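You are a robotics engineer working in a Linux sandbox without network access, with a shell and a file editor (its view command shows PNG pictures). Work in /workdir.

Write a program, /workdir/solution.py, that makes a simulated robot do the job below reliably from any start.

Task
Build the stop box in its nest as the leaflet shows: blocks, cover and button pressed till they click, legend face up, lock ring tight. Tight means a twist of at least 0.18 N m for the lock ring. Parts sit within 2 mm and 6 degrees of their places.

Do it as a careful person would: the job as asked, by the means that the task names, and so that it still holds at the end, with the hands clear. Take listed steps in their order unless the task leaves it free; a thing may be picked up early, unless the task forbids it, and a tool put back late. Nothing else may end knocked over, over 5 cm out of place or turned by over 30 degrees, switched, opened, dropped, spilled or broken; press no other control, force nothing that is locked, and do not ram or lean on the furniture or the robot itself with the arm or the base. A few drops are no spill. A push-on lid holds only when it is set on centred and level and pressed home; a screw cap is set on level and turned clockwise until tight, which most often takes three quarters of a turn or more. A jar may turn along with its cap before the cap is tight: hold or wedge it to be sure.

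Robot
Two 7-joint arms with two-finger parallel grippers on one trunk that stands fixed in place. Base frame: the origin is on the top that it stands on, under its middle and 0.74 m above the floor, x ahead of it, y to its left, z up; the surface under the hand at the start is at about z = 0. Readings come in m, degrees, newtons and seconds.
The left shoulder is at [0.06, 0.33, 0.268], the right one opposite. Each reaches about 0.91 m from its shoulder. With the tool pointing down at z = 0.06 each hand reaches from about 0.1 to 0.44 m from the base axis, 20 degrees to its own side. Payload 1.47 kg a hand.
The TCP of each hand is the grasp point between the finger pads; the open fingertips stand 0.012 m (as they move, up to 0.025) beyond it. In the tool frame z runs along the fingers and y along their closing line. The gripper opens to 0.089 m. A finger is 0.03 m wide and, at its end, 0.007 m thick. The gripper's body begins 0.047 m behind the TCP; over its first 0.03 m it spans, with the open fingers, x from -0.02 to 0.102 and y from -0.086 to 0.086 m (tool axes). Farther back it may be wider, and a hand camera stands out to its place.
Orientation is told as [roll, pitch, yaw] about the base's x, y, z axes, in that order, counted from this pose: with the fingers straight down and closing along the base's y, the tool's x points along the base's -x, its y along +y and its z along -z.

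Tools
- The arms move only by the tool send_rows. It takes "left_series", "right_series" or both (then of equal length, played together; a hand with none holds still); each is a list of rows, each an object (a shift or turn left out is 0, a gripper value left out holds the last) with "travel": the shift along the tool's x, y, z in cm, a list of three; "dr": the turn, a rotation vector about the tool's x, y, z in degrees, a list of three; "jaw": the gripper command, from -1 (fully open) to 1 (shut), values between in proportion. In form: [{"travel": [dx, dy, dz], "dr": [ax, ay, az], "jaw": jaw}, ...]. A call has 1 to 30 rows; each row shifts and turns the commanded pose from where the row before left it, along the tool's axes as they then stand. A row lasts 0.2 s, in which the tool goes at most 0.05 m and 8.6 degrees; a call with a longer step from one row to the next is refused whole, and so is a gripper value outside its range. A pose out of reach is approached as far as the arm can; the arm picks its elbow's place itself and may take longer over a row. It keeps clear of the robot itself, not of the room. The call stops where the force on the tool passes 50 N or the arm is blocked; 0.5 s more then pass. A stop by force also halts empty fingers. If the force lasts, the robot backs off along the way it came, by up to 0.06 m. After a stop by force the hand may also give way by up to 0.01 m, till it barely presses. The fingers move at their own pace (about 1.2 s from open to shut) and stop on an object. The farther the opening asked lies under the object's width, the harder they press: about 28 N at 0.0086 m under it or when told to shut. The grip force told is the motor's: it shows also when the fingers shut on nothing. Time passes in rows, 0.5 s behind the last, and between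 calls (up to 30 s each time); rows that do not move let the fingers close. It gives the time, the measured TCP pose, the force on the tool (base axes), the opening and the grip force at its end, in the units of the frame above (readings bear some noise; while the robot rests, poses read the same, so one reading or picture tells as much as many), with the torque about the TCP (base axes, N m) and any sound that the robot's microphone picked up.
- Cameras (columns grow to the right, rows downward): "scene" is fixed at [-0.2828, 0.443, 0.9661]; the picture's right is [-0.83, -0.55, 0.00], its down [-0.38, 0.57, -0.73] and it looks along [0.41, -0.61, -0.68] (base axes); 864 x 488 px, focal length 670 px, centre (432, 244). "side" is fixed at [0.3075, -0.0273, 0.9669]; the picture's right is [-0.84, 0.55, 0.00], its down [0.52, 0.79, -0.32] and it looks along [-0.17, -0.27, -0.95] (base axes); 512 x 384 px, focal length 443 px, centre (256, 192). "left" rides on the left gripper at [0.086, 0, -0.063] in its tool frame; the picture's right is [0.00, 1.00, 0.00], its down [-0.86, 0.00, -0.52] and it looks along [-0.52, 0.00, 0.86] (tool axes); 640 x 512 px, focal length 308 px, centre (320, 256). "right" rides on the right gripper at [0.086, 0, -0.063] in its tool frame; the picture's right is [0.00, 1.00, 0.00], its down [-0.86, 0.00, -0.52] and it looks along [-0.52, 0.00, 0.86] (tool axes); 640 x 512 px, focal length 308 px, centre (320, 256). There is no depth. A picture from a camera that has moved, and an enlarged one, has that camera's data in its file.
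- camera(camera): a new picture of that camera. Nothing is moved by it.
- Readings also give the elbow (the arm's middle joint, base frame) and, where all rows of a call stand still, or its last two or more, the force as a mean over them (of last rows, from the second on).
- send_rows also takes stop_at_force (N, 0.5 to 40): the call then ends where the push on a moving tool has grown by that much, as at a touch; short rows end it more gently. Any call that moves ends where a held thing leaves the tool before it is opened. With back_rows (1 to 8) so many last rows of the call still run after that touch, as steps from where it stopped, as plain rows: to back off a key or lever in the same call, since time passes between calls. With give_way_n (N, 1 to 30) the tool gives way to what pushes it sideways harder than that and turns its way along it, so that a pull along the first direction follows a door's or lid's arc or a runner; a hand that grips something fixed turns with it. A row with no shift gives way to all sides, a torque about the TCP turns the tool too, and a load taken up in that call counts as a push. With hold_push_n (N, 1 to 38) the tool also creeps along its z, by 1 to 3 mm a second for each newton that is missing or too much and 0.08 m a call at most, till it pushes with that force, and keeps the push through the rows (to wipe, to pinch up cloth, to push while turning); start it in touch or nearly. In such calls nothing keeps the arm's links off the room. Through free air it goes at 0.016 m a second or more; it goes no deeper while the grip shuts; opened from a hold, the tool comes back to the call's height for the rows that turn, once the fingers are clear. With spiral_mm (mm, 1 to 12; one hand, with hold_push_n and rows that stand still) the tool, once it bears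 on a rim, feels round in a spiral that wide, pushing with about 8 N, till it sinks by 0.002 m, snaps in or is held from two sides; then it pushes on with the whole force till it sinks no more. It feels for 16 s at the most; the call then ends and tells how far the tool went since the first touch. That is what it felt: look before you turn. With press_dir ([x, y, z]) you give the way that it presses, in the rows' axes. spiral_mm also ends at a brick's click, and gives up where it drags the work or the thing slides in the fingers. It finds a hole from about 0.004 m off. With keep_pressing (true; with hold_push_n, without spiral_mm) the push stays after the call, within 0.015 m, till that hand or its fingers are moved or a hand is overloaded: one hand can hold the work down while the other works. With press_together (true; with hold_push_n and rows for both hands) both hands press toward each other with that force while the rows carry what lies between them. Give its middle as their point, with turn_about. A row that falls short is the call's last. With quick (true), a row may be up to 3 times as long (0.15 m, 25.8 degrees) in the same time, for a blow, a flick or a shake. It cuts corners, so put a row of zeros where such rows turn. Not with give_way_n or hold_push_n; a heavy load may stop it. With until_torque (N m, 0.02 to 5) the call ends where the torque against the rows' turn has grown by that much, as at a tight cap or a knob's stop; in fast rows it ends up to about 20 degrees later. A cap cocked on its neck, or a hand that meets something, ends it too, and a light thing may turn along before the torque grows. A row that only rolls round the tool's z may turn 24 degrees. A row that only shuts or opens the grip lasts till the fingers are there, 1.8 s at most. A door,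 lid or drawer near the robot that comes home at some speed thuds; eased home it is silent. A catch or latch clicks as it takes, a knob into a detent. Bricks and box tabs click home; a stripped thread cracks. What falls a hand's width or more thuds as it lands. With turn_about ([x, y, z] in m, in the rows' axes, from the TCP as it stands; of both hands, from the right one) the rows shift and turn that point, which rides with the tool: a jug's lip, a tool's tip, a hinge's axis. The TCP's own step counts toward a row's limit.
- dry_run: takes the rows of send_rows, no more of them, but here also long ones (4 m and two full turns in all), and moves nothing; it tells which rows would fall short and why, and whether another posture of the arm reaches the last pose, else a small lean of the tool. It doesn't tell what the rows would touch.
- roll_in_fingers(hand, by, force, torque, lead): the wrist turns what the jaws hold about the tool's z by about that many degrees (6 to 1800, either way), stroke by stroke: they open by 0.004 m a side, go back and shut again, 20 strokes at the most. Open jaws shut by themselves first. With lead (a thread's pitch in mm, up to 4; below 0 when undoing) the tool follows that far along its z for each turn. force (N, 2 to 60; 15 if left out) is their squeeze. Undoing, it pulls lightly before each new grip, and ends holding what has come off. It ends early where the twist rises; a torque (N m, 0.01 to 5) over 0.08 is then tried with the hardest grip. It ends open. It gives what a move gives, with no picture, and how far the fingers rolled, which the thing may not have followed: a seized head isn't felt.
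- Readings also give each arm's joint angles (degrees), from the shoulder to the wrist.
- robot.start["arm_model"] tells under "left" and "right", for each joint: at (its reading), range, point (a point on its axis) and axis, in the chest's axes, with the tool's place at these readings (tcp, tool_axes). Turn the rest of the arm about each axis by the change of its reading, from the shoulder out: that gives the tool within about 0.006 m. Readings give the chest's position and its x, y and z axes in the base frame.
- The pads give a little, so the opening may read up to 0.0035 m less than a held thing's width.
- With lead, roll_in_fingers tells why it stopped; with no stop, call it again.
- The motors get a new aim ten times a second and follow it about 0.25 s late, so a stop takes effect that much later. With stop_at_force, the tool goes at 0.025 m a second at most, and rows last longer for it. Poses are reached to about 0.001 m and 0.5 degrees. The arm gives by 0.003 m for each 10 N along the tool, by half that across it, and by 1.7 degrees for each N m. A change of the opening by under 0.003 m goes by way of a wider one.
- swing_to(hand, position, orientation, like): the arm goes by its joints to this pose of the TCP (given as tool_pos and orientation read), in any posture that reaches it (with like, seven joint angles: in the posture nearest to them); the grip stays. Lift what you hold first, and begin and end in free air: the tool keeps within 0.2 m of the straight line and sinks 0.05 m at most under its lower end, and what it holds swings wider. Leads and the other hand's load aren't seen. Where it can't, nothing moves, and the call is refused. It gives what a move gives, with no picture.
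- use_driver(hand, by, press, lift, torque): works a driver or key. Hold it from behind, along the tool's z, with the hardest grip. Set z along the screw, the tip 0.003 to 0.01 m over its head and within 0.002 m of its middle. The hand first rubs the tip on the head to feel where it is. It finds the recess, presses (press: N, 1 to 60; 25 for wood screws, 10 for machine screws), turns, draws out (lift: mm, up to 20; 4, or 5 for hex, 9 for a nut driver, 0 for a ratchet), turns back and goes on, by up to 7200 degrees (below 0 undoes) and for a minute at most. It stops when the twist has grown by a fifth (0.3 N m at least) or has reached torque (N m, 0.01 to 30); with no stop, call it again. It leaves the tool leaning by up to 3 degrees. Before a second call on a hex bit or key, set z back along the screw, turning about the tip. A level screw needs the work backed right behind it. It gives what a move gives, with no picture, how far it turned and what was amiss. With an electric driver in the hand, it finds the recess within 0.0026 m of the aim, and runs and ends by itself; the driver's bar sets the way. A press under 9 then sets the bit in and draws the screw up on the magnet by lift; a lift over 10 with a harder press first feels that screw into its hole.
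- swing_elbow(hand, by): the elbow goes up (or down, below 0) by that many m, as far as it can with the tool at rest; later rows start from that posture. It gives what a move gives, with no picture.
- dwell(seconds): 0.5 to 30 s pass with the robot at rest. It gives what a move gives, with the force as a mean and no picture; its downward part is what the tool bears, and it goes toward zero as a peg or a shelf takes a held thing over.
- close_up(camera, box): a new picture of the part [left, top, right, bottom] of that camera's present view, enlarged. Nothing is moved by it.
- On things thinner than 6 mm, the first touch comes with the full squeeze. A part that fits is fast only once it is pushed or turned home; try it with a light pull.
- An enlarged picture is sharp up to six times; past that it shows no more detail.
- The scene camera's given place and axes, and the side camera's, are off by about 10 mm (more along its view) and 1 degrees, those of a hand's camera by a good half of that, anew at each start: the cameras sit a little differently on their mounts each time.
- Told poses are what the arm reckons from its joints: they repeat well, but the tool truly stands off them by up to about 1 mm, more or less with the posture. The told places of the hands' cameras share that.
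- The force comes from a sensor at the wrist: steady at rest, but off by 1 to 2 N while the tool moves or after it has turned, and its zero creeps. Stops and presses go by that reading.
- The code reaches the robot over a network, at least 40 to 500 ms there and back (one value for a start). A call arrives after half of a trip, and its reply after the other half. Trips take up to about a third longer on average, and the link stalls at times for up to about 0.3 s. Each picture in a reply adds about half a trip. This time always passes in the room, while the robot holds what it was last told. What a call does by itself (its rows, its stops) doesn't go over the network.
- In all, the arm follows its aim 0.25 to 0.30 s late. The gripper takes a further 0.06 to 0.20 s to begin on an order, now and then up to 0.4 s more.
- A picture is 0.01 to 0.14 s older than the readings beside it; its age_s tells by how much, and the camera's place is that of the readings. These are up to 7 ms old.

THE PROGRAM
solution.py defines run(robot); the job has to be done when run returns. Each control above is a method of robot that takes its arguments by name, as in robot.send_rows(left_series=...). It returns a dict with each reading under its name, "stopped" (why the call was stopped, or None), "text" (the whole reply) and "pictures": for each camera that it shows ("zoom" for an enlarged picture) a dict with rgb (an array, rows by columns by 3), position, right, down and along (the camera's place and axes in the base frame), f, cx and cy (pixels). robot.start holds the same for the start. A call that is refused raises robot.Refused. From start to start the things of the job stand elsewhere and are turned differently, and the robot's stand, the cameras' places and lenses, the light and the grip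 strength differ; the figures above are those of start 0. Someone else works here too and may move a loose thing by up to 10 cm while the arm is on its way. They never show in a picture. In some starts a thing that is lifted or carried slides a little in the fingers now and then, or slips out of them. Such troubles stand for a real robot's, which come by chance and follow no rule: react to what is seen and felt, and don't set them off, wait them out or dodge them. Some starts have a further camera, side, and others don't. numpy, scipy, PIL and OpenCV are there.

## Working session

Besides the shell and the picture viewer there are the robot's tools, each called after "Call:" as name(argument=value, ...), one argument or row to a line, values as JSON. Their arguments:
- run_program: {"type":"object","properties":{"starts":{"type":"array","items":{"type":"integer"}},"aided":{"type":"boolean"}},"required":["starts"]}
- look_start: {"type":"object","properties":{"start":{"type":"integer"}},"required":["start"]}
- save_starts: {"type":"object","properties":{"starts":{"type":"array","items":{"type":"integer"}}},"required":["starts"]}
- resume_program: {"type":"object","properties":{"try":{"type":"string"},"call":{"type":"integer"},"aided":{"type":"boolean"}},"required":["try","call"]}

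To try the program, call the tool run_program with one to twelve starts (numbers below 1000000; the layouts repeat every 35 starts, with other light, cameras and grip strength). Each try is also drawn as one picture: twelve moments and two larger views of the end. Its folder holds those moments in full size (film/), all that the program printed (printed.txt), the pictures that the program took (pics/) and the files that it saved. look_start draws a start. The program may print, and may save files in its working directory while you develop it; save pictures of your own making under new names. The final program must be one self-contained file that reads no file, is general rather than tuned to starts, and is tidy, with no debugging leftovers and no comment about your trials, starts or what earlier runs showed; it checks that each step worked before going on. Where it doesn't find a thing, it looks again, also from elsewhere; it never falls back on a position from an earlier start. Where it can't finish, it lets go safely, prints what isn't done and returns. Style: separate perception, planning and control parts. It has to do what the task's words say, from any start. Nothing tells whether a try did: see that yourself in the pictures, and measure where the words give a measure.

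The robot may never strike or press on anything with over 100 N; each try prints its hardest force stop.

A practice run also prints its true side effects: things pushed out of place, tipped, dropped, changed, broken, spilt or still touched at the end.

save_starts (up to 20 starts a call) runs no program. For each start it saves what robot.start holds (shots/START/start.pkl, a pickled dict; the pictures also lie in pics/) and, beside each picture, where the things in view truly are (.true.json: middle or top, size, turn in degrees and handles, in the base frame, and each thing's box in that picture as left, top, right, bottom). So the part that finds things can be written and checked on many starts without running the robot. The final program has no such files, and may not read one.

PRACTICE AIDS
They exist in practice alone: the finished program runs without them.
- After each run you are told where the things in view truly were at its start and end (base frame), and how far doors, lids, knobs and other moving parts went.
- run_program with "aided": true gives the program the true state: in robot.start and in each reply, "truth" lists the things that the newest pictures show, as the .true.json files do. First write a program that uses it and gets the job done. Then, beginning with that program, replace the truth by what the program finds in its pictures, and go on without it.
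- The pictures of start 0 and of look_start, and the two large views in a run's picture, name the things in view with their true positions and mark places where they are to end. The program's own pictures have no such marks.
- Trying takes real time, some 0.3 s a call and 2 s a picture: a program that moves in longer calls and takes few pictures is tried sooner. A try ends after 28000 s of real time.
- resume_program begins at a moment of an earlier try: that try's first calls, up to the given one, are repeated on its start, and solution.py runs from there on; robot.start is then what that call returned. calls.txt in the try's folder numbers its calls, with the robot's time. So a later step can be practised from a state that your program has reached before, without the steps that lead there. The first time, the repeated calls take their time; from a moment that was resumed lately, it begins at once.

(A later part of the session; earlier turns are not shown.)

```bash
cd /workdir; cat src/60_hands.py
```

```text
# ======================================================================================
# Control: finding, taking and carrying parts
# ======================================================================================

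class Unfinished(Exception):
    """The job cannot go on."""


class Mishap(Exception):
    """A step went wrong in a way that allows another try."""


class Hands:
    """Both arms, what is known of the table, and the part that is being carried."""

    def __init__(self, robot):
        readings = dict(robot.start)
        self.arms = {side: Arm(robot, side, readings) for side in ("right", "left")}
        self.planner = Planner({side: arm.chain for side, arm in self.arms.items()})
        self.arm, self.load = self.arms["right"], None
        self.astray = []  # parts that have to be sought, each where it was last seen

    def start(self):
        for arm in self.arms.values():
            arm.follow(at_height(arm.aim, max(380, arm.aim[2, 3])), step=40)
        self.arm = self.arms["left"]
        self.use("right")

    def use(self, side):
        """Parks the arm at work if the other one is to take over."""
        parking = PARKING[self.arm.side]
        if self.arm.side != side and distance(self.arm.aim, parking) > 5 and not self.travel(parking):
            raise Unfinished(f"the {self.arm.side} arm did not get out of the way")
        self.arm = self.arms[side]

    def move(self, *poses, **options):
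        there = self.arm.follow(*poses, **options)
        self.check_load()
        return there

    def rise(self, by):
        self.move(shift(z=by) @ self.arm.aim, step=15)

    def travel(self, goal, gap=None):
        """Goes to a pose by a low route, or else by a higher one; tells whether it got there."""
        if not self.arm.can_reach(goal):
            note("NO REACH", vec(goal))  #D
            return False
        return any(self.swing_over(goal, gap, heights) for heights in (ROUTE_HEIGHTS, ROUTE_HEIGHTS[2:]))

    def swing_over(self, goal, gap, heights):
        """Rises, swings over and comes down to a pose; tells whether it got there."""
        arm = self.arm
        boxes = hand_boxes(max(arm.gap, gap or 0), load=self.load)
        above, postures = self.planner.route(arm.side, arm.aim, arm.joints, goal, boxes, heights)
        if distance(arm.aim, above) > 3:
            if not self.move(above) and distance(arm.pose, above) > 25:
                return False
            if arm.elbow_lean > 30:  # the route was planned for an elbow on top
                postures = self.planner.route(arm.side, arm.aim, arm.joints, goal, boxes, [arm.aim[2, 3]])[1]
        if not postures:
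            note("NO ROUTE", vec(arm.aim), vec(goal))  #D
            return False
        if gap is not None and abs(arm.gap - gap) > 2:
            arm.set_gap(gap)
        for posture in postures:
            there = arm.swing(posture)
            self.check_load()
            if not there:
                return False
        return distance(arm.aim, goal) < 0.1 or arm.can_follow(goal) and self.move(goal)

    def check_load(self):
        """Notices a part that has slipped out of the fingers."""
        arm, load = self.arm, self.load
        if load and arm.gap < load.width - 4:
            arm.set_gap(0)
            if arm.gap < 2:
                self.astray.append(self.release(load.width + 4))
                note("SLIPPED", load.kind.name)  #D
                raise Mishap(f"the {load.kind.name} slipped out of the fingers")
            load.width, load.upright = arm.gap, False

    def release(self, gap):
        """Opens the fingers and returns the part as they held it."""
        thing = Thing(self.load.kind, self.arm.pose @ self.load.held)
        self.arm.set_gap(gap)
        self.load = None
        return thing

    def views_from(self, stations, around=None, radius=0.0):
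        self.use("right")
        return [self.arm.look(around, radius) for station in stations if self.travel(station, FULL_GAP)]

    def survey(self, kinds):
        """Finds the nest and the parts and maps the room; returns the pose of the nest."""
        camera, planner = self.arm.camera, self.planner
        views = self.views_from(STATIONS) or [self.arm.look()]
        camera.learn_colours(views)
        nest = self.find_nest(views)
        if nest is None:
            views += self.views_from(MORE_STATIONS)
            nest = self.find_nest(views)
        if nest is None:
            raise Unfinished("the nest was not found")
        planner.fixed = [Thing(KINDS["nest"], nest)]
        planner.loose = find_things(views, kinds, planner.fixed)
        if len(planner.loose) < len(kinds):
            views += self.views_from(MORE_STATIONS)
            planner.loose = find_things(views, kinds, planner.fixed)
        missing = Counter(kinds) - Counter(thing.kind for thing in planner.loose)
        self.astray = [Thing(kind, nest) for kind in missing.elements()]
        for thing in planner.loose:
            if thing.pose[2, 3] > 10:
                thing.pose = thing.pose @ turn(z=heading(nest))
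                planner.fixed.append(Thing(KINDS["stand"], at_height(thing.pose, 0)))
        planner.room = Room(views, planner.fixed + planner.loose)
        log_things(self)  #D
        return nest

    def find_nest(self, views):
        """Looks closely at what seems to be the nest, which also tells how the camera sits on the hand."""
        arm = self.arm
        self.planner.room = Room(views, [])
        for _, nest in sorted(candidates(views, KINDS["nest"]), key=SCORE, reverse=True):
            arm.camera.mount, pose, near = CAMERA_MOUNT, nest.pose, []
            side = arm.chain.bearing(pose) + wrap(heading(pose) - arm.chain.bearing(pose), 90)
            for height, radius, sides in ((200, 85, (side - 90, side + 90)), (62, 70, (side + 90, side - 90))):
                stations = [hand_at(*pose[:2, 3], height, side) for side in sides]
                near += self.views_from(stations, moved(pose, (0, 0, 15)), radius)
                pose, share = calibrate(arm.camera, pose, near, views)
                note("calibrate", share, vec(pose), arm.camera.debug)  #D
                if share < 0.5 or len(near) < 2:
                    break
                self.planner.room = Room(views, [Thing(nest.kind, pose)])
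            else:
                arm.camera.calibrated = True
                return pose
        return None

    def find(self, seated):
        """The next loose part of the kind that is to be seated; one that has gone astray comes first."""
        for lost in [thing for thing in self.astray if thing.kind is seated.kind]:
            self.planner.loose.insert(0, self.search(lost, seated))
            self.astray.remove(lost)
            log_things(self)  #D
        return next(thing for thing in self.planner.loose if thing.kind is seated.kind)

    def lose(self, thing):
        self.planner.loose.remove(thing)
        self.astray.append(thing)

    def search(self, lost, seated):
        """Finds a part again. It may lie any way up, and may have dropped onto its seat."""
        planner, kind, finds = self.planner, lost.kind, []
        known = planner.fixed + planner.loose
        last_seen = seated.middle if apart(lost.middle, seated.middle) < 40 else np.r_[lost.middle[:2], 15]

        def look_at(point):
            note("LEAD", kind.name, point)  #D
            close = self.views_from(planner.viewpoints(point, 90, 3), point, kind.solid.radius + 40)
            guesses = [lost.pose, *(perches(seated.pose) if apart(point, seated.middle) < 40 else ())]
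            return locate(close, kind, point, known, guesses)

        for lead in self.leads(kind, last_seen, known):
            score, thing = look_at(lead)
            if 0.9 < score < 1.6 and apart(thing.middle, lead) > 20:
                score, thing = look_at(thing.middle)
            finds.append((score, thing))
            if score > 1.25 or score > 1.1 and is_at(thing, seated.pose):
                break
        score, thing = max(finds, key=SCORE)
        if score < 1.1:
            raise Unfinished(f"the {kind.name} was not found")
        planner.room.forget(thing)
        log_truth(self, kind, thing.pose)  #D
        return thing

    def leads(self, kind, last_seen, known):
        """Points worth a close look: where a part was last seen, then what more and more stations show."""
        room, views, tried = self.planner.room, [], [last_seen]
        yield last_seen
        stations = sorted(STATIONS + MORE_STATIONS, key=lambda station: apart(station[:3, 3], last_seen))
        for station in self.planner.viewpoints(last_seen, 200, 2) + stations:
            views += self.views_from([station])
            for _, point in sorted(strays(views, kind, known), reverse=True,
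                                   key=lambda stray: stray[0] / (100 + apart(stray[1], last_seen))):
                free = room.height_at(point) == 0 or station is stations[-1] and not room.buries(point)
                on_table = point[2] < 45 and free
                on_box = self.planner.from_box(point) < 70
                if (on_table or on_box) and in_work_area(point) and all(apart(point, other) > 20 for other in tried):
                    tried.append(point)
                    yield point

    def inspect(self, thing):
        """Measures a part from above, and tells whether it lies about where it was."""
        arm = self.arm
        if thing.exact:
            return True
        view = arm.look(thing.middle, thing.kind.solid.radius + 22)
        if arm.camera.calibrated:
            pose = measure_on_table(view, thing)
        else:
            arm.camera.learn_colours([arm.look()])
            score, pose = settle([view], thing.kind, thing.pose)
            pose = thing.pose if score > LEAST_MATCH and distance(pose, thing.pose) < 15 else None
        if pose is not None:
            thing.pose = pose
            log_truth(self, thing.kind, pose)  #D
        return pose is not None

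    def reaches(self, grasp):
        """Whether its arm can come down to a grasp once the other arm is out of the way."""
        self.use(grasp.side)
        way = [grasp.tool, grasp.hover]
        if distance(self.arm.aim, grasp.hover) > 15:
            way.append(at_height(grasp.hover, ROUTE_HEIGHTS[0]))
        return all(map(self.arm.can_reach, way))

    def approach(self, thing, goal):
        """Brings a hand over a part and returns the grasp that suits it as seen from there."""
        grasp = None
        for _ in range(16):
            earlier = grasp
            grasp = next(filter(self.reaches, islice(self.planner.grasps(thing, goal, earlier), 160)), None)
            if grasp is None:
                if earlier is None:
                    break
                continue
            if earlier and grasp.resembles(earlier):
                return grasp
            note("GRASP", thing.kind.name, grasp.side, vec(thing.pose), "lean %.0f" % lean(thing.pose), "tool", vec(grasp.tool), "tilt %.0f" % (180 - lean(grasp.tool)), grasp.width, grasp.opening, grasp.final, "cost %.0f" % grasp.cost)  #D
            if not (self.travel(grasp.hover, grasp.opening) and self.arm.can_follow(grasp.above(10), grasp.tool)):
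                self.planner.tried.append(grasp)
                grasp = None
            elif not self.inspect(thing):
                self.lose(thing)
                raise Mishap(f"the {thing.kind.name} is no longer where it was")
        raise Unfinished(f"the {thing.kind.name} is out of reach")

    def reach_round(self, thing, grasp):
        """Lowers the open fingers round a part; round a thin one on the table, they feel for the table."""
        arm = self.arm
        if thing.kind.thin and lowest_of_hand(grasp.tool, grasp.width) < 1:
            arm.follow(grasp.hover, gap=grasp.width + 6)
            if arm.follow(grasp.above(5), step=5, stop_at_force=5):
                arm.follow(grasp.above(-4), step=1, stop_at_force=2)
        else:
            arm.follow(grasp.hover, gap=grasp.opening)
            arm.follow(grasp.above(10), grasp.tool, step=5, stop_at_force=5)
        return distance(arm.pose, grasp.tool) < 2.5

    def lifts_box(self, weight):
        """Whether the box hangs on the hand, which would otherwise bear that weight; twice felt, 2 mm apart."""
        arm, planner = self.arm, self.planner
        limit = weight + 0.3 + 0.45 * sum(thing.kind.weight for thing in planner.fixed)
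        if planner.from_box(arm.pose[:3, 3]) > 70 or arm.weigh() < limit:
            return False
        note("HEAVY", -arm.reading("contact_force")[2] - weight, limit - weight)  #D
        self.rise(2)
        return arm.weigh() > limit

    def comes_free(self, lifted, weight):
        """Lifts a gripped part a little, and sets it back if something holds it."""
        start = self.arm.aim
        if self.arm.follow(lifted, step=2.5, stop_at_force=6) and not self.lifts_box(weight):
            return True
        note("NOT FREE")  #D
        self.arm.follow(start, step=2.5, stop_at_force=6)
        return False

    def draw_clear(self, thing):
        """Slides a part that lies flat in the box away from the walls, so that the fingers fit beside it."""
        touch, way = self.planner.drag(thing)
        note("DRAG", way, vec(touch.tool))  #D
        if np.hypot(*way) > 3.5 and sum(map(touch.resembles, self.planner.tried)) < 3:
            self.planner.tried.append(touch)
            self.use(touch.side)
            if self.travel(touch.hover, 0):
                self.arm.follow(touch.above(6), step=5, stop_at_force=3)
                self.arm.follow(touch.above(-3), step=1, stop_at_force=2)
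                self.arm.follow(shift(*way) @ self.arm.aim, step=1, hold_push_n=3)
                self.rise(HOVER)
                self.lose(thing)
                raise Mishap(f"the {thing.kind.name} had to be drawn away from the wall of the box")

    def pick_up(self, thing, goal=None):
        """Takes a part and lifts it; tells whether it is held in such a way that it can be fitted."""
        if self.planner.in_box(thing, below=36):
            self.draw_clear(thing)
        grasp = self.approach(thing, goal)
        arm, in_box = self.arm, self.planner.in_box(thing, below=60)
        weight = arm.weigh() + thing.kind.weight
        if self.reach_round(thing, grasp) or in_box:  # there the backs of the fingers may stop on the rim
            short = max(arm.aim[2, 3] - grasp.tool[2, 3], 0)
            arm.set_gap(grasp.width - 10)
            load = Load(thing, grasp, arm.pose, arm.gap)
            if abs(arm.gap - grasp.width) < 3.2 and self.comes_free(grasp.above(short + 5), weight):
                self.planner.loose.remove(thing)
                self.load = load
                if not grasp.final:
                    self.planner.tried.append(grasp)
                self.move(grasp.above(short + 10), grasp.hover, step=15)
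                return grasp.final
            arm.set_gap(arm.gap + 4 if in_box else grasp.opening)
        arm.follow(grasp.hover, step=15)
        self.planner.tried.append(grasp)
        self.lose(thing)
        raise Mishap(f"the fingers did not get hold of the {thing.kind.name}")

    def touch_down(self, tool):
        """Lowers the carried part till it touches; tells whether it did so at about that pose of the tool."""
        start = self.arm.aim
        self.move(shift(z=8) @ tool, step=5, stop_at_force=4)
        self.move(shift(z=-8) @ tool, step=2, stop_at_force=3)
        if self.arm.pose[2, 3] < tool[2, 3] + (8 if self.load.upright else 25):
            return True
        note("NO TOUCH DOWN", self.arm.pose[2, 3] - tool[2, 3])  #D
        self.move(start, step=15)
        return False

    def put_aside(self):
        """Sets the carried part down on the open table, or else where it was taken from."""
        arm, load = self.arm, self.load
        for tool in self.planner.places(arm.side, load, arm.aim):
            if self.travel(shift(z=45) @ tool) and arm.can_follow(tool) and self.touch_down(tool):
                thing = self.release(load.grasp.opening)
                note("PUT ASIDE", vec(thing.pose), "lean %.0f" % lean(thing.pose), load.upright)  #D
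                if load.upright and lean(thing.pose) < 4 and abs(thing.pose[2, 3]) < 4:
                    self.planner.loose.insert(0, Thing(load.kind, stood(thing.pose)))
                else:
                    self.astray.append(thing)
                self.rise(HOVER)
                return
        raise Unfinished(f"there is no place to set the {load.kind.name} down")

    def take_for_flipped(self, thing):
        """Moves a part to the open table. It looks the same either way up, and counts as upside down from now on."""
        self.planner.loose.insert(0, thing)
        self.pick_up(thing)
        self.put_aside()
        for other in self.planner.loose + self.astray:
            if other.kind is thing.kind:
                other.pose, other.exact = other.pose @ thing.kind.flip, True

    def withdraw(self):
        """Leaves the hands empty and clear of everything."""
        try:
            if self.load:
                self.put_aside()
        except (Unfinished, Mishap) as trouble:
            print(f"While letting go: {trouble}.")
        self.arm.follow(at_height(self.arm.aim, max(260, self.arm.aim[2, 3])))
```

```bash
cd /workdir; cat src/70_job.py
```

```text
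# ======================================================================================
# Control: the steps of the leaflet
# ======================================================================================

def round_about(radius, count):
    """Offsets to try one after another: the middle, then a ring round it."""
    angles = np.linspace(-np.pi, np.pi, count, endpoint=False)
    return [(0, 0), *zip(radius * np.cos(angles), radius * np.sin(angles))]


@dataclass
class Seat:
    """Where a part goes, in the frame of the box, and how it is brought there."""
    kind: Kind
    pose: np.ndarray
    side: float  # toward which the hand's camera is to stand; None if the part may not be turned for that
    clear: float  # the height over the seat from which the part is aimed
    short_by: float  # a part that stops higher than this over the seat has caught on an edge
    opening: float  # the gap of the fingers as they let go
    lowest: float = -2  # the height over the seat down to which the hand feels for it
    seems_farther: float = 0  # how much farther from the camera than it is the held part looks, by its rounded edges
    follow_up: object = None  # what is done to the part once the fingers have let go


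class Assembly:
    """Fits the parts one by one."""
    POCKETS = -16.2, 0, 16.2
    PITCH = 1.5  # of the ring's thread
    TIGHT = 0.25  # N m

    def __init__(self, hands, nest):
        self.hands, self.arm = hands, hands.arms["right"]
        self.nest = nest
        self.outward = self.arm.chain.bearing(nest) - heading(nest)
        self.landmarks = [Thing(KINDS["rim"], nest), Thing(KINDS["slot"], nest)]
        self.clicks_due = 0
        self.presses = []

    def steps(self):
        """What fits each of the parts, in their order."""
        return [partial(self.fit_block, pocket=pocket) for pocket in self.POCKETS] + [
            self.fit_gland, self.fit_cover, self.fit_legend, self.fit_ring, self.fit_button]

    def place(self, seat):
        """Brings a part onto its seat, wherever it lies or falls on the way; returns it as it sits."""
        planner, seated = self.hands.planner, Thing(seat.kind, self.nest @ seat.pose)
        planner.tried.clear()
        for _ in range(24):
            try:
                if self.try_placing(seat, seated):
                    planner.fixed.append(seated)
                    return seated
            except Mishap as mishap:
                print(f"Trying again: {mishap}.")
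                note("MISHAP", mishap)  #D
        raise Unfinished(f"the {seat.kind.name} could not be fitted")

    def try_placing(self, seat, seated):
        """Tells whether the part has got onto its seat; it may first have to be set down and taken anew."""
        hands = self.hands
        if hands.load:
            hands.put_aside()
        self.press_till_clicked()
        thing = hands.find(seated)
        if is_at(thing, seated.pose, seat.short_by):
            hands.planner.loose.remove(thing)
            if not seat.follow_up:
                return True
        elif hands.pick_up(thing, seated.pose if seat.side is None else None):
            self.set_in(seat)
        else:
            return False
        if seat.follow_up:
            seat.follow_up()
        if not self.sees(seated):
            hands.astray.append(seated)
            raise Mishap(f"the {seat.kind.name} is not seen on its seat")
        return True

    def set_in(self, seat):
        """Puts the carried part on its seat and lets go."""
        hands, load, pose = self.hands, self.hands.load, seat.pose
        if seat.side is not None:
            pose = min(seat.kind.alike(pose), key=lambda pose: abs(wrap(heading(load.tool_for(pose)) - seat.side)))
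        if not hands.travel(shift(z=seat.clear + 15) @ load.tool_for(self.nest @ pose)):
            raise Mishap("the hand did not get over the box")
        if not any(self.insert(seat, pose, round_about(*ring)) for ring in ((0.75, 2), (0.9, 4), (1.4, 6), (2, 6))):
            raise Mishap(f"the {seat.kind.name} did not go in")
        hands.release(seat.opening)
        hands.rise(min(seat.clear + 10, 50))

    def sees(self, thing):
        view = self.arm.look(thing.middle, 50)
        log_truth(self.hands, thing.kind, thing.pose)  #D
        return sits_there(view, thing, self.hands.planner.fixed)

    def aim_at(self, seat, pose):
        """Holds the part over a pose in the box, and finds from two pictures where the tool has to go."""
        hands, arm, load = self.hands, self.arm, self.hands.load
        hands.move(shift(z=seat.clear) @ load.tool_for(self.nest @ pose), step=5, stop_at_force=4)
        below = arm.look(moved(self.nest, (0, 0, 40)), 56)
        view = arm.look(moved(arm.pose @ load.held, load.kind.solid.middle), max(load.kind.solid.radius + 8, 36))
        held = measure_in_hand(view, load.kind, load.held)
        if held is None:
            load.upright = False
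        else:
            load.held = held
        if held is None or load.askew:
            raise Mishap(f"the {load.kind.name} does not sit in the fingers as it should")
        parts = [thing for thing in hands.planner.fixed if thing.kind.grips] + [Thing(load.kind, below.tool @ held)]
        box = measure_box(below, self.nest, self.landmarks, parts)
        log_aim(hands, view, held, box)  #D
        return load.tool_for(box @ pose) @ shift(x=-seat.seems_farther)

    def insert(self, seat, pose, offsets):
        """Lowers the part; where it catches on an edge, it is tried a little beside. Tells whether it went in."""
        hands, arm, tool = self.hands, self.arm, self.aim_at(seat, pose)
        clicks, weight = self.clicks(), arm.weigh()
        for offset in offsets:
            goal = shift(z=seat.lowest) @ tool @ shift(*offset)
            hands.move(at_height(goal, arm.aim[2, 3]))
            hands.move(goal, step=2, stop_at_force=3)
            note("insert", np.array(offset), "short by %.1f" % (arm.pose[2, 3] - tool[2, 3]))  #D
            if arm.pose[2, 3] < tool[2, 3] + seat.short_by:
                return True
            arm.weigh()
            if self.clicks() > clicks:
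                return True
            hands.rise(3)
            if hands.lifts_box(weight):
                hands.move(goal, step=1, stop_at_force=8)
                note("ENGAGED", "short by %.1f" % (arm.pose[2, 3] - tool[2, 3]))  #D
                return True
            if self.clicks() < clicks:
                break
        hands.move(shift(z=seat.clear) @ tool, step=15)
        if self.clicks() < clicks:
            raise Mishap("an earlier part has sprung out")
        return False

    def clicks(self):
        """How many parts have been heard to click home and have stayed there."""
        return self.arm.sounds.count("snap") - self.arm.sounds.count("pop")

    def all_clicked(self):
        return self.clicks() >= self.clicks_due

    def click_home(self, tips, gap):
        """Presses on the last part till it has clicked, and on earlier ones if one of them has sprung out."""
        self.clicks_due += 1
        self.presses.append((tips, gap))
        self.press_till_clicked()

    def press_till_clicked(self):
        """Presses lightly, at one spot after another, till every part that has been fitted has clicked."""
        for spot in round_about(1, 4):
            for tips, gap in reversed(self.presses):
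                if not self.all_clicked():
                    self.press(shift(*spot) @ tips, gap, (2, 3, 4, 6, 8), lambda _: self.all_clicked())
        if not self.all_clicked():
            raise Unfinished("a part does not click home")

    def press(self, tips, gap, forces, done, proud=6):
        """Presses with the fingertips on a part that stands at most so proud, ever harder, letting go in between.

        Each press tells how far below the given place the fingertips got. It ends once done accepts that depth, and
        returns the last one.
        """
        hands, arm, touch = self.hands, self.arm, self.nest @ tips @ shift(z=-fingertip(gap) - 1)
        above = shift(z=proud) @ touch
        if distance(arm.aim, above) > 70 or angle_between(arm.aim, above) > 15:
            if not hands.travel(shift(z=20) @ above, gap):
                raise Unfinished("the hand did not get over the box")
        elif arm.aim[2, 3] < above[2, 3]:
            hands.rise(above[2, 3] - arm.aim[2, 3])
        arm.set_gap(gap)
        arm.follow(at_height(above, arm.aim[2, 3]), above, step=10)
        for force in forces:
            arm.follow(shift(z=-12) @ touch, step=1, stop_at_force=force)
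            depth = touch[2, 3] - arm.pose[2, 3]
            note("press", force, "at %.1f" % -depth)  #D
            hands.rise(5)
            if done(depth):
                break
            arm.follow(at_height(touch, arm.aim[2, 3]))
        hands.rise(19 + proud)
        return depth

    def fit_block(self, kind, pocket):
        self.landmarks.append(self.place(Seat(kind, shift(pocket, 0, 10), side=0, clear=48, short_by=3.5, opening=44)))
        self.click_home(hand_at(pocket + 7, 0, 51, 0), 14)

    def fit_gland(self, kind):
        self.place(Seat(kind, shift(32.5, 0, 14.5), side=None, clear=52, short_by=17.5, opening=34, lowest=13,
                        seems_farther=0.4, follow_up=self.push_gland))

    def push_gland(self):
        """Pushes the gland down its slot with the shut fingers."""
        side = 180 * round(heading(inverse(self.nest) @ self.arm.aim) / 180)
        self.press(hand_at(41.5, 0, 35.2, side), 0, (5, 10, 16), lambda depth: depth > -1.6, proud=20)

    def fit_cover(self, kind):
        cover = self.place(Seat(kind, shift(z=29), side=self.outward, clear=45, short_by=3.5, opening=84,
                                seems_farther=0.7))
        self.landmarks, self.presses = [cover], []
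        self.click_home(hand_at(0, 0, 62, self.outward + wrap(45 - self.outward, 90)), 62)

    def fit_legend(self, kind):
        self.place(Seat(kind, shift(z=62), side=None, clear=34, short_by=6, opening=70, seems_farther=0.25))

    def fit_ring(self, kind):
        ring = self.place(Seat(kind, shift(z=74), side=self.outward, clear=24, short_by=1.5, opening=44, lowest=-4,
                               follow_up=partial(self.try_thread, kind)))
        self.square_legend()
        self.screw_ring()
        ring.pose = at_height(ring.pose, 65)
        if not self.sees(ring):
            raise Unfinished("the lock ring is not down on the legend")
        self.press_till_clicked()

    def try_thread(self, kind):
        """Presses lightly on the ring. Its thread catches one way up only, so one that sinks is turned over."""
        if self.press(hand_at(0, 0, 84, self.outward), 25, [2], lambda _: True) > 5:
            self.hands.take_for_flipped(Thing(kind, self.nest @ shift(z=65), exact=True))
            raise Mishap("the thread of the ring did not catch")

    def over_box(self, height, wrist, gap):
        """Brings the hand over the middle of the box, with the wrist joint at about that angle."""
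        tool = hand_at(*self.nest[:2, 3], height, self.arm.chain.bearing(self.nest) - wrist)
        if not self.hands.travel(tool, gap):
            raise Unfinished("the hand did not get over the box")

    def reach_round(self, width, tips, wrist):
        """Brings the open fingers round a part on the cover, with their tips at that height once they grip it."""
        self.over_box(tips + fingertip(width) + 25, wrist, width + 11)
        if not self.arm.follow(shift(z=-25) @ self.arm.aim, step=5, stop_at_force=5):
            raise Unfinished("the fingers did not get round a part on the cover")

    def square_legend(self):
        """Turns the legend back if it is askew; it is loose until the ring is tight."""
        arm, things = self.arm, self.hands.planner.fixed
        legend = next(thing for thing in things if thing.kind.lettered)
        for wrist in (0, 50, -50, 100):
            self.over_box(145, wrist, 69)
            askew = lettering_turn(arm.look(legend.middle, 42), legend, things)
            if askew is not None:
                if abs(askew) < 3:
                    return
                self.reach_round(58, 63, -askew / 2)
                arm.set_gap(54)
                arm.roll(askew, abs(askew) / np.ceil(abs(askew) / 8))
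                arm.set_gap(69)

    def screw_ring(self):
        """Runs the ring down its thread in light strokes, and tightens it once it resists."""
        arm, turned, resistance = self.arm, 0, 0.09
        self.reach_round(33, 77, -108)
        while turned < 3600:
            start = arm.aim
            arm.set_gap(29)
            free = arm.roll(216, 24, sink=0.1, until_torque=resistance)
            turned += (heading(start) - heading(arm.aim) + 20) % 360 - 20
            height = max(77 - turned * self.PITCH / 360, 68.5)
            arm.set_gap(44)
            if free and turned < 2600:
                arm.roll(-216, 24)
                arm.follow(at_height(start, height + fingertip(33)))
                continue
            self.reach_round(33, height, 0)
            if self.tighten():
                self.hands.rise(50)
                return
            turned, resistance = turned + 60, min(resistance + 0.04, 0.2)
            self.reach_round(33, height, -108)
        raise Unfinished("the lock ring did not get tight")

    def tighten(self):
        """Turns the ring slowly with the hardest grip; tells whether the twist rose enough."""
        arm = self.arm
        slack = arm.twist
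        arm.set_gap(0)
        arm.roll(45, 1.5, until_torque=0.18)
        for _ in range(14):
            if arm.twist - slack > self.TIGHT:
                break
            arm.roll(1.5, 1.5)
        twist = arm.twist
        arm.set_gap(44)
        note("tighten", slack, twist, arm.twist)  #D
        return twist - (slack + arm.twist) / 2 > 0.21

    def fit_button(self, kind):
        button = self.place(Seat(kind, shift(z=79), side=self.outward, clear=25, short_by=6, opening=52, lowest=3,
                                 seems_farther=0.8))
        self.click_home(hand_at(0, 0, 107, self.outward), 0)
        self.arm.set_gap(FULL_GAP)
        if not self.sees(button):
            raise Unfinished("the button is not down on its seat")


def run(robot):
    hands = Hands(robot)
    left_to_do = ["red block", "green block", "red block", "gland", "cover", "legend", "ring", "button"]
    try:
        hands.start()
        assembly = Assembly(hands, hands.survey([KINDS[name] for name in left_to_do]))
        for fit in assembly.steps():
            note("STEP", left_to_do[0])  #D
            fit(KINDS[left_to_do[0]])
            del left_to_do[0]
    except Exception as trouble:
        note(traceback.format_exc() if not isinstance(trouble, Unfinished) else trouble)  #D
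        print(f"Stopped: {trouble}. Not done: {', '.join(left_to_do)}.")
    finally:
        hands.withdraw()
```

```bash
cd /workdir; cat src/50_arm.py; cat src/00_head.py
```

```text
# ======================================================================================
# Control: one arm with its gripper and camera
# ======================================================================================

class Arm:
    """Speaks to the robot for one arm, and keeps track of the pose that it was last told."""

    def __init__(self, robot, side, readings):
        self.robot, self.side, self.readings = robot, side, readings
        chest = shift(*np.multiply(robot.start["chest position"], 1000))
        chest[:3, :3] = np.transpose(robot.start["chest axes"])
        self.chain = Chain(robot.start["arm_model"][side], chest)
        self.camera = Camera()
        self.aim = self.pose
        self.sounds = []

    def reading(self, name):
        return self.readings[f"{self.side}_{name}"]

    @property
    def pose(self):
        pose = shift(*np.multiply(self.reading("tool_pos"), 1000))
        pose[:3, :3] = Rotation.from_euler("xyz", self.reading("orientation"), degrees=True).as_matrix()
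        return pose @ POINT_DOWN

    @property
    def gap(self):
        return self.reading("finger_gap") * 1000

    @property
    def joints(self):
        return np.array(self.reading("joint angles"))

    @property
    def elbow_lean(self):
        return abs(self.joints[2])

    @property
    def twist(self):
        """The torque that resists a clockwise turn, seen from above."""
        return self.reading("torque")[2]

    def call(self, control, **arguments):
        reply = getattr(self.robot, control)(**arguments)
        self.readings.update(reply)
        for heard in re.findall(r"^heard: (.*)", reply["text"], re.MULTILINE):
            self.sounds += heard.split(", ")
        log_call(self, control, arguments, reply)  #D
        return reply

    def send(self, rows, **options):
        return self.call("send_rows", **{f"{self.side}_series": rows}, **options)

    def rows(self, poses, step, swing):
        """Rows that lead from the aim through these poses, each within a step and a swing."""
        rows, here = [], self.aim
        for goal in poses:
            start = here
            count = int(np.ceil(max(distance(here, goal) / step, angle_between(here, goal) / swing, 1e-6)))
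            for i in range(count):
                there = blend(start, goal, (i + 1) / count)
                travel, rotation = moved(inverse(here), there[:3, 3]).round(1), turn_between(here, there).round(1)
                rows.append({"travel": (travel / 10).tolist(), "dr": rotation.tolist()})
                here = here @ shift(*travel) @ turn(*rotation)
        return rows

    def follow(self, *poses, step=25.0, swing=8.0, gap=None, **options):
        """Moves through poses in straight lines and tells whether the last one was reached."""
        rows = self.rows(poses, step, swing)
        if gap is not None:
            rows[0]["jaw"] = self.jaw(gap)
        return self.play(rows, **options) and self.arrived(poses[-1])

    def play(self, rows, **options):
        """Sends any number of rows and tells whether they ran to their end."""
        for first in range(0, len(rows), 30):
            if self.send(rows[first:first + 30], **options)["stopped"]:
                self.aim = self.pose
                return False
        for row in rows:
            self.aim = self.aim @ shift(*np.multiply(row["travel"], 10)) @ turn(*row["dr"])
        return True

    def roll(self, angle, swing, sink=0.0, **options):
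        """Turns about the tool's axis, clockwise from above, by a swing to a row; tells whether it got there."""
        row = {"travel": [0, 0, sink / 10], "dr": [0, 0, float(np.copysign(swing, angle))]}
        return self.play([row] * round(abs(angle) / swing), **options)

    def swing(self, joints, halvings=2):
        """Goes to a posture by the joints, in halves if the arc is too wide; tells whether it got there."""
        pose = self.chain.forward(joints)[0]
        angles = Rotation.from_matrix((pose @ POINT_DOWN)[:3, :3]).as_euler("xyz", degrees=True)
        try:
            self.call("swing_to", hand=self.side, position=(pose[:3, 3] / 1000).tolist(),
                      orientation=angles.tolist(), like=joints.tolist())
        except self.robot.Refused:
            note("refused", halvings, vec(pose), joints)  #D
            return halvings > 0 and all(self.swing(half, halvings - 1) for half in ((self.joints + joints) / 2, joints))
        self.aim = pose
        return self.arrived(pose)

    def arrived(self, pose):
        there = distance(self.pose, pose) < 2.5 and angle_between(self.pose, pose) < 2
        if not there:
            self.aim = self.pose
        return there

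    def dry_run(self, *poses):
        return self.robot.dry_run(**{f"{self.side}_series": self.rows(poses, 1000, 170)})["text"]

    def can_follow(self, *poses):
        """Whether the tool gets through poses in straight lines."""
        return "fall short" not in self.dry_run(*poses)

    def can_reach(self, pose):
        """Whether the tool gets to a pose in any posture."""
        return "no clear posture" not in self.dry_run(pose)

    @staticmethod
    def jaw(gap):
        return float(np.clip(1 - 2 * gap / FULL_GAP, -1, 1))

    def set_gap(self, gap):
        self.send([{"jaw": self.jaw(gap)}])

    def weigh(self):
        """The downward force on the tool at rest."""
        self.call("dwell", seconds=1)
        return -self.reading("contact_force")[2]

    def look(self, around=None, radius=0.0):
        """A picture from the hand's camera: its whole view, or enlarged round a point."""
        if around is None:
            picture = self.call("camera", camera=self.side)["pictures"][self.side]
        else:
            picture = self.call("close_up", camera=self.side, box=self.frame(around, radius))["pictures"]["zoom"]
        left, _, right = np.linalg.svd(np.column_stack([picture[axis] for axis in ("right", "down", "along")]))
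        tool = self.pose
        tool[:3, :3] = left @ right @ CAMERA_MOUNT[:3, :3].T
        log_view(self, picture, tool)  #D
        return View(picture, tool, self.gap, self.camera)

    def frame(self, point, radius):
        """The box of the camera's view that holds a ball."""
        told = self.robot.start["pictures"][self.side]
        size = np.array(told["rgb"].shape[1::-1])
        x, y, depth = moved(inverse(self.pose @ self.camera.mount), point)
        depth = max(depth, 30.0)
        half = np.minimum(size / size[1] * told["f"] * radius / depth, size / 2)
        middle = np.clip((told["cx"] + told["f"] * x / depth, told["cy"] + told["f"] * y / depth), half, size - half)
        return [int(round(limit)) for limit in (*(middle - half), *(middle + half))]


"""Builds the emergency stop box in its nest.

Lengths are in mm and angles in degrees; only the class Arm speaks the robot's units.
A pose is a 4 x 4 matrix, in the base frame unless its name says otherwise.
"""
import heapq
import re
from collections import Counter
from dataclasses import dataclass
from functools import cached_property, partial
from itertools import combinations, islice, product
from operator import itemgetter

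import cv2
import numpy as np
from scipy import ndimage
from scipy.optimize import linear_sum_assignment
from scipy.spatial import ConvexHull, cKDTree
from scipy.spatial.transform import Rotation

SCORE = itemgetter(0)  # of a pair that begins with its score


# ======================================================================================
# Geometry
# ======================================================================================

def shift(x=0.0, y=0.0, z=0.0):
    pose = np.eye(4)
    pose[:3, 3] = x, y, z
    return pose


def turn(x=0.0, y=0.0, z=0.0):
    """The turn given by a rotation vector."""
    pose = np.eye(4)
    pose[:3, :3] = cv2.Rodrigues(np.radians([x, y, z]))[0]
    return pose


def motion(vector):
    """A shift followed by a turn, from six numbers."""
    return shift(*vector[:3]) @ turn(*vector[3:6])


def inverse(pose):
    back = np.eye(4)
    back[:3, :3] = pose[:3, :3].T
    back[:3, 3] = -pose[:3, :3].T @ pose[:3, 3]
    return back


def moved(pose, points):
    return np.asarray(points, float) @ pose[:3, :3].T + pose[:3, 3]


def turn_between(first, second):
    """The rotation vector from one pose to another, in the axes of the first."""
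    return Rotation.from_matrix(first[:3, :3].T @ second[:3, :3]).as_rotvec(degrees=True)


def angle_between(first, second):
    return np.linalg.norm(turn_between(first, second))


def distance(first, second):
    return np.linalg.norm(first[:3, 3] - second[:3, 3])


def apart(first, second):
    """The distance of two points as seen from above."""
    return np.hypot(first[0] - second[0], first[1] - second[1])


def blend(first, second, share):
    between = first @ turn(*turn_between(first, second) * share)
    between[:3, 3] += (second[:3, 3] - first[:3, 3]) * share
    return between


def heading(pose):
    return np.degrees(np.arctan2(pose[1, 0], pose[0, 0]))


def lean(pose):
    """How far a pose's z axis is from straight up."""
    return np.degrees(np.arccos(np.clip(pose[2, 2], -1, 1)))


def wrap(angle, period=360):
    return (angle + period / 2) % period - period / 2


def cuboid(xs, ys, zs, chamfer=0.0):
    """The corners of a box, given by its two limits along each axis."""
    corners = np.array([(x, y, z) for x in xs for y in ys for z in zs], float)
    if not chamfer:
        return corners
    inward = np.sign(corners.mean(0) - corners) * chamfer
    return np.vstack([corners + inward * (1 - axis) for axis in np.eye(3)])


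def lathe(*profile, sides=48):
    """The corners of a body round the z axis, from (radius, height) pairs."""
    angles = np.linspace(0, 2 * np.pi, sides, endpoint=False)
    return np.array([(r * np.cos(a), r * np.sin(a), z) for r, z in profile for a in angles])


def at_height(pose, height):
    return shift(z=height - pose[2, 3]) @ pose


def stood(pose):
    """The nearest pose that stands upright on the table."""
    return shift(*pose[:2, 3]) @ turn(z=heading(pose))


POINT_DOWN = turn(y=180)


def hand_at(x, y, z, side, tilt=0.0):
    """The tool pointing down with its camera toward side; a tilt leans the wrist the camera's way."""
    return shift(x, y, z) @ turn(z=side) @ turn(y=tilt) @ turn(z=180) @ POINT_DOWN
```

```bash
cd /workdir; cat src/45_plan.py
```

```text
STATIONS = [hand_at(x, y, 380, side, tilt) for x, y, side, tilt in (
    (380, -480, -25, -19), (300, -400, -10, -12), (360, -230, 0, 0), (250, -150, 45, -19), (400, -50, 35, -19),
    (340, 60, 20, 0))]
MORE_STATIONS = [hand_at(x, y, 380, side, tilt) for x, y, side, tilt in (
    (200, 120, 70, -19), (340, -520, -20, 0), (200, -520, -60, -19))]
PARKING = {"left": hand_at(290, 523, 380, 40), "right": hand_at(290, -523, 380, -40)}
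TILT_LIMITS = -72, 32  # beyond these the wrist or the camera would meet the table
LOWEST_TIP = 0.5


def in_work_area(point):
    return -30 < point[0] < 640 and -740 < point[1] < 400


def hand_boxes(opening, width=0, load=None):
    """The low and high corners of boxes that fill the hand's half of positive y, as it closes on a width."""
    tip, inner, outer = fingertip(width or opening), width / 2, opening / 2
    held = [moved(load.held, load.kind.solid.corners)] if load else []
    return np.array([((-15, inner, tip - 18), (15, outer + 7, tip)),
                     ((-17.5, inner, tip - 44), (17.5, outer + 13, tip - 18)),
                     ((-19, -40, -50), (19, outer + 26, tip - 44)),
                     ((-22, -60, -100), (22, max(outer + 42, 60), -47)),
                     ((-42, -55, -330), (42, 55, -90)),
                     ((0, -22, -125), (104, 22, -55)),
                     ((100, -22, -125), (118, 22, -70))] + [(part.min(0), part.max(0)) for part in held], float)


def clearance(cloud, tool, boxes):
    """How far a cloud of points stays from the hand, up to 40; negative where it reaches in."""
    local = moved(inverse(tool), cloud)
    local[:, 1] = np.abs(local[:, 1])
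    local = local[((local > boxes[:, 0].min(0) - 40) & (local < boxes[:, 1].max(0) + 40)).all(1), None]
    outside = np.maximum(boxes[:, 0] - local, local - boxes[:, 1])
    return np.min(np.linalg.norm(np.maximum(outside, 0), axis=2) + np.minimum(outside.max(2), 0), initial=40)


def lowest_corners(tool, boxes):
    return tool[2, 3] + (boxes * tool[2, :3] * (1, 0, 1)).min(1).sum(1) - boxes[:, 1, 1] * abs(tool[2, 1])


def lowest_of_hand(tool, width):
    """The height of the fingertips' lowest corner, or of the rest of the hand less a margin."""
    heights = lowest_corners(tool, hand_boxes(width + 4, width))
    return min(heights[0], heights[1] - 2, heights[2:].min() - 5)


def righting_tilt(held, otherwise=0.0):
    """The tilt of the hand that brings a held part nearest to upright, and the lean that is then left."""
    x, y, z = held[:3, 2]
    wanted, middle = np.degrees(np.arctan2(-x, -z)), np.mean(TILT_LIMITS)
    tilt = np.clip(middle + wrap(wanted - middle) if abs(y) < 0.5 else otherwise, *TILT_LIMITS)
    return tilt, lean(hand_at(0, 0, 0, 0, tilt) @ held)


@dataclass(eq=False)
class Grasp:
    """How a hand takes a part. A final grasp lets it go straight into the box."""
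    side: str
    tool: np.ndarray
    part: np.ndarray  # the pose of the part once the fingers have closed
    width: float
    opening: float
    final: bool
    merit: float

    def above(self, height):
        """The pose from which the fingers come down on both sides of the part."""
        across = self.tool[:3, 1]
        way = UP - across * across[2]
        return shift(*way * height / way[2]) @ self.tool

    @cached_property
    def hover(self):
        """Where the hand waits over the part. A tilted one is drawn back toward its wrist."""
        back = -self.tool[:3, 2]
        return shift(*70 * back) @ self.above(HOVER - 70 * back[2])

    def resembles(self, other):
        return self.side == other.side and self.width == other.width and self.final == other.final \
            and distance(self.tool, other.tool) < 15 and angle_between(self.tool, other.tool) < 12

    def repeats(self, other):
        """Whether two grasps do the same to a part that lies the same way up, wherever that is."""
        return self.width == other.width and abs(lean(self.part) - lean(other.part)) < 10 \
            and abs(lean(self.tool) - lean(other.tool)) < 5


class Load:
    """A part in a hand. held is its pose in the tool's frame; the fingers centre it as they close."""

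    def __init__(self, thing, grasp, tool, width):
        self.kind, self.grasp, self.width = thing.kind, grasp, width
        self.held = shift(*moved(inverse(tool), grasp.tool[:3, 3]) * (1, 0, 1)) @ inverse(grasp.tool) @ grasp.part
        self.as_taken = self.held
        self.upright = lean(thing.pose) < 4

    @property
    def askew(self):
        """Whether the part has swung or slid so far that the fingers would not fit beside it in the box."""
        slide = moved(self.held @ inverse(self.as_taken), (0, 0, fingertip(self.width) - 6))
        note("ASKEW", self.kind.name, "%.1f" % angle_between(self.held, self.as_taken), slide)  #D
        return angle_between(self.held, self.as_taken) > 8 or abs(slide[0]) > 3.5

    def tool_for(self, pose):
        return pose @ inverse(self.held)

    def lowered(self, spot, side):
        """The tool's pose that sets the part down on a spot, as near to upright as it can."""
        tool = hand_at(0, 0, 0, side, righting_tilt(self.held)[0])
        part = Thing(self.kind, tool @ self.held)
        bottom = min(part.cloud[:, 2].min(), lowest_of_hand(tool, self.grasp.width) - 1)
        return shift(*spot - part.middle[:2], -bottom) @ tool


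def final_grasps(thing):
    if lean(thing.pose) < 4:
        for (rank, grip), part in product(enumerate(thing.kind.grips), thing.kind.alike(thing.pose)):
            tool = part @ grip.tool
            tool = shift(z=max(0, LOWEST_TIP - lowest_of_hand(tool, grip.width))) @ tool
            yield Grasp("right", tool, thing.pose, grip.width, grip.width + 15, True, 16 - 4 * rank)


def slope(direction):
    return np.degrees(np.arcsin(np.clip(direction[2], -1, 1)))


def nudges(thing, faces):
    """Turns that the fingers can give a part as they close on two faces: none, on the spot, or toward upright."""
    yield np.zeros(3)
    if thing.kind.period:
        yield from np.outer((20, -20), UP)
        across = (thing.pose @ faces.frame)[:3, 1]
        if 6 < abs(slope(across)) < 30:
            yield slope(across) * np.cross(UP, across) / np.hypot(*across[:2])


def moving_grasps(thing, faces, nudge):
    """Grasps by which a part can be carried to the open table, and be turned upright on the way."""
    thing = Thing(thing.kind, shift(*thing.middle) @ turn(*nudge) @ shift(*-thing.middle) @ thing.pose)
    frame = thing.pose @ faces.frame
    for across, tilt in product((frame[:3, 1], -frame[:3, 1]), (0, 15, -15, 31, -30, -45, -62)):
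        if abs(slope(across)) < 50:
            side = np.degrees(np.arctan2(across[1], across[0])) + 90
            tool = shift(*frame[:3, 3]) @ turn(z=side) @ turn(x=-slope(across)) @ hand_at(0, 0, 0, 0, tilt)
            tilt_down, lean_left = righting_tilt(inverse(tool) @ thing.pose)
            merit = -0.2 * abs(tilt) - 0.1 * abs(tilt_down) - 0.2 * abs(slope(across)) - np.abs(nudge) @ (1, 1, 2) \
                - 0.4 * lean_left - 2 * np.clip(lean_left - thing.kind.steady, 0, 10)
            for placed, hold in finger_places(thing, faces, tool, tilt_down):
                for side, margin in product(("right", "left"), (20,) if nudge.any() else (16, 8)):
                    yield Grasp(side, placed, thing.pose, faces.width, faces.width + margin, False,
                                merit - 15 * (1 - hold) - 20 * (side == "left") - 0.75 * (16 - margin))


def finger_places(thing, faces, centred, tilt_down):
    """Shifts of a tool from the middle of two faces that keep it off the table, with how well each one holds."""
    points, tip = moved(inverse(centred) @ thing.pose, faces.points), fingertip(faces.width)
    put_down = hand_at(0, 0, 0, 0, tilt_down)
    put_down[2, 3] = -moved(put_down @ inverse(centred) @ thing.pose, thing.kind.solid.corners)[:, 2].min()
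    spare = [(lowest_of_hand(tool, faces.width) - least, tool[2])
             for tool, least in ((centred, LOWEST_TIP), (put_down, -2 if thing.kind.thin else 2))]
    for x in (0, 7, -7, 13, -13, 19, -19):
        deepest = min(14 - tip, *((height + x * up[0]) / -up[2] for height, up in spare))
        for z in deepest - np.array([0, 3, 8, 14, 20]):
            behind_tip = z + tip - points[:, 2]
            depth = np.min([14.5 - np.abs(points[:, 0] - x), behind_tip + 1, 34 - behind_tip], axis=0)
            hold = np.mean(np.clip(depth / 3, 0, 1)) * max(1, np.prod(faces.size) / 250)
            if hold > 0.12:
                yield centred @ shift(x, 0, z), np.sqrt(min(hold, 1)) - 0.005 * abs(x)


class Planner:
    """Chooses grasps, free places on the table, viewpoints and routes among the things and the room."""

    def __init__(self, chains):
        self.chains = chains
        self.room = Room([], [])
        self.fixed, self.loose = [], []
        self.tried = []  # grasps that did not bring the present part into the box

    def from_box(self, point):
        return apart(point, self.fixed[0].middle)

    def in_box(self, thing, below):
        """Whether a part lies between the walls of the box, with its top below that height."""
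        return self.from_box(thing.middle) < 25 and thing.cloud[:, 2].max() < below

    def obstacles(self, without=None, around=None):
        things = [thing for thing in self.fixed + self.loose if thing is not without]
        cloud = np.vstack([self.room.cloud, *(thing.cloud for thing in things)])
        return cloud if around is None else cloud[np.linalg.norm(cloud[:, :2] - around[:2], axis=1) < 300]

    def winding(self, side, tool):
        wound = abs(wrap(self.chains[side].bearing(tool) - heading(tool)))
        return 0.01 * wound + 0.3 * max(wound - 130, 0)

    def awkwardness(self, side, tool, boxes, cloud):
        """Lack of room round the hand counts most, then a wrist that is wound up."""
        if self.room.buries(moved(tool, boxes.mean(1))):
            return np.inf
        room = clearance(cloud, tool, boxes)
        return max(20 - room, 0) + 2 * max(4 - room, 0) + 6 * max(-room, 0) + self.winding(side, tool)

    def grasps(self, thing, goal=None, earlier=None):
        """Grasps of a part, the best first; the next one is for when the arm does not reach the last.

        goal is the pose that the part has to take, if it may not be turned otherwise. With an earlier grasp they
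        are for the same arm, and one like it is preferred.
        """
        cloud, grasps = self.obstacles(thing, thing.middle), list(final_grasps(thing))
        for faces in thing.kind.faces:
            for nudge in nudges(thing, faces):
                grasps += moving_grasps(thing, faces, nudge)
        queue = [(-grasp.merit - 6 * bool(earlier and grasp.resembles(earlier)), index, False)
                 for index, grasp in enumerate(grasps) if not earlier or grasp.side == earlier.side]
        heapq.heapify(queue)
        barred = []
        while queue:
            cost, index, weighed = heapq.heappop(queue)
            grasp = grasps[index]
            chain = self.chains[grasp.side]
            out = apart(grasp.tool[:3, 3], chain.foot)
            if any(out < other_out + 4 and grasp.resembles(other) for other, other_out in barred):
                continue
            if not weighed:
                boxes = hand_boxes(grasp.opening, grasp.width)
                cost += max(self.awkwardness(grasp.side, tool, boxes, cloud) for tool in (grasp.tool, grasp.hover))
                cost += sum(32 * grasp.resembles(other) + 8 * grasp.repeats(other) for other in self.tried)
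                if grasp.final and goal is not None:
                    cost += self.winding(grasp.side, goal @ inverse(thing.pose) @ grasp.tool)
                if cost < np.inf:
                    heapq.heappush(queue, (cost, index, True))
                continue
            barred.append((grasp, out))
            if chain.reaches(grasp.tool, grasp.hover):
                grasp.cost = cost  #D
                yield grasp

    def drag(self, thing):
        """Where the shut fingers press on a part that is hemmed in, and the level shift that gives it most room."""
        own, cloud = thing.cloud, self.obstacles(thing, thing.middle)
        walls = cKDTree(cloud[cloud[:, 2] > thing.middle[2], :2])
        way = max(product(range(-16, 17), repeat=2),
                  key=lambda way: np.log(np.minimum(walls.query(own[:, :2] + way)[0], 14) + 0.1).mean())
        tools = [hand_at(*thing.middle[:2], own[:, 2].max() + fingertip(0), side) for side in range(0, 360, 15)]
        tool = min(tools, key=lambda tool: self.awkwardness("right", tool, hand_boxes(0), cloud))
        return Grasp("right", tool, thing.pose, 0, 0, False, 0), way

    def hindrance(self, part, width, cloud):
        """How awkward it would be to right a part that is set down like this; it tips the way that it leans."""
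        if lean(part.pose) < part.kind.steady:
            return 0
        toward = np.degrees(np.arctan2(part.pose[1, 2], part.pose[0, 2]))
        tool = hand_at(*part.middle[:2], 35, toward, 20) @ shift(x=15)
        return min(self.awkwardness("right", tool, hand_boxes(width + 16, width), cloud), 60)

    def places(self, side, load, near):
        """Poses of the tool that set a held part down where the right hand can take it again, the best first."""
        cloud, boxes = self.obstacles(), hand_boxes(load.grasp.opening, load.grasp.width)
        spots = self.room.cells[::2, ::2].reshape(-1, 2)
        reach = np.linalg.norm(spots - self.chains["right"].foot, axis=1)
        spots = spots[(reach > 250) & (reach < 520) & (spots[:, 0] > 180)]
        room = np.minimum(cKDTree(cloud[:, :2]).query(spots)[0],
                          cKDTree(cloud[cloud[:, 2] > 90, :2]).query(spots)[0] - 40)
        merits = np.minimum(room, 85) - 0.05 * np.linalg.norm(spots - near[:2, 3], axis=1)
        for grasp in self.tried[:-1]:
            merits -= 15 * (np.linalg.norm(spots - grasp.tool[:2, 3], axis=1) < 60)
        options = []
        for spot in spots[np.argsort(-merits)[:200:5]]:
            close, tools = self.obstacles(around=spot), [load.lowered(spot, angle) for angle in range(0, 360, 20)]
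            costs = [self.awkwardness(side, tool, boxes, close)
                     + self.hindrance(Thing(load.kind, tool @ load.held), load.width, close) / 2 for tool in tools]
            for cost, index in sorted(zip(costs, range(len(tools)))):
                if cost < np.inf and self.chains[side].reaches(tools[index]):
                    if cost < 8:
                        yield tools[index]
                    else:
                        options.append((cost, tools[index]))
                    break
        yield from (tool for _, tool in sorted(options, key=SCORE)[:3])
        yield load.grasp.tool

    def viewpoints(self, point, away, count):
        """Poses from which the right hand looks at a point from different sides, about that far away if it can."""
        cloud, boxes, options = self.obstacles(around=point), hand_boxes(FULL_GAP), []
        stands = (0, -8), (60, 0), (120, -25), (140, 25), (220, -40), (220, 40)  # how much farther, and the tilt
        for (more, tilt), side in product(stands, range(0, 360, 30)):
            tool = hand_at(*point, side, tilt) @ shift(z=-away - more)
            cost = self.awkwardness("right", tool, boxes, cloud)
            if cost < 10 and self.chains["right"].posture(tool) is not None and self.chains["right"].reaches(tool):
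                sight = (tool @ CAMERA_MOUNT)[:3, 3] - point
                options.append((cost + 0.05 * more, tool, sight / np.linalg.norm(sight)))

        def merit(choice):
            spread = min(np.linalg.norm(first[2] - second[2]) for first, second in combinations(choice, 2))
            return 50 * min(spread, 0.6) - np.mean([option[0] for option in choice])

        best = max(combinations(sorted(options, key=SCORE)[:40], count), key=merit, default=options)
        return sorted((option[1] for option in best),
                      key=lambda tool: wrap(heading(tool) - self.chains["right"].bearing(tool)))

    def route(self, side, start, joints, goal, boxes, heights):
        """The pose to rise to from the start, where the arm has these joint angles, and postures to swing through.

        They lead to above the goal, as low as the things allow; they step aside from a tall one before the hand
        turns, and cut a wide arc short. There are none if the hand would reach deeper into the map than at the ends.
        """
        chain, cloud, options = self.chains[side], self.obstacles(), []

        def aside(pose):
            ways = pose[:2, 3] - cloud[cloud[:, 2] > min(pose[2, 3], 250), :2]
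            way = ways[np.linalg.norm(ways, axis=1).argmin()]
            return shift(*90 * way / (np.linalg.norm(way) + 1e-6)) @ pose

        def effort(height, detours, cut):
            return height + 120 * len(detours) + 150 * cut

        for way in sorted(product(heights, ((), (0,), (1,), (0, 1)), (False, True)), key=lambda way: effort(*way)):
            height, detours, cut = way
            ends = [at_height(pose, max(height, pose[2, 3])) for pose in (start, goal)]
            postures = [chain.posture(pose) for pose in (ends[0], *(aside(ends[end]) for end in detours), ends[1])]
            if distance(ends[0], start) < (60 if postures[0] is None else 3):
                postures[0] = joints
            if any(posture is None for posture in postures):
                continue
            if cut:
                leg = detours.count(0)
                postures[leg + 1:leg + 1] = chain.chord(*postures[leg:leg + 2])
            tools = [chain.forward(posture)[0] for a, b in zip(postures, postures[1:])
                     for posture in np.linspace(a, b, 2 + int(np.abs(b - a).max() / 4))]
            lowest = np.min([lowest_corners(tool, boxes) for tool in tools])
            if lowest < 50:
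                continue
            tall = cloud[cloud[:, 2] > lowest - 30]
            rooms = [clearance(tall, tool, boxes) for tool in tools]
            at_ends, route = min(rooms[0], rooms[-1]) - 4, (ends[0], postures[1:])
            if min(rooms) >= np.clip(at_ends, 2, 25):
                return route
            if min(rooms) >= min(at_ends, 2):
                options.append((min(rooms) + np.minimum(rooms, 0).sum() - 0.01 * effort(*way), route))
        note("TIGHT ROUTE", len(options), max(options, key=SCORE, default=(0, None))[0])  #D
        return max(options, key=SCORE, default=(0, (start, [])))[1]
```

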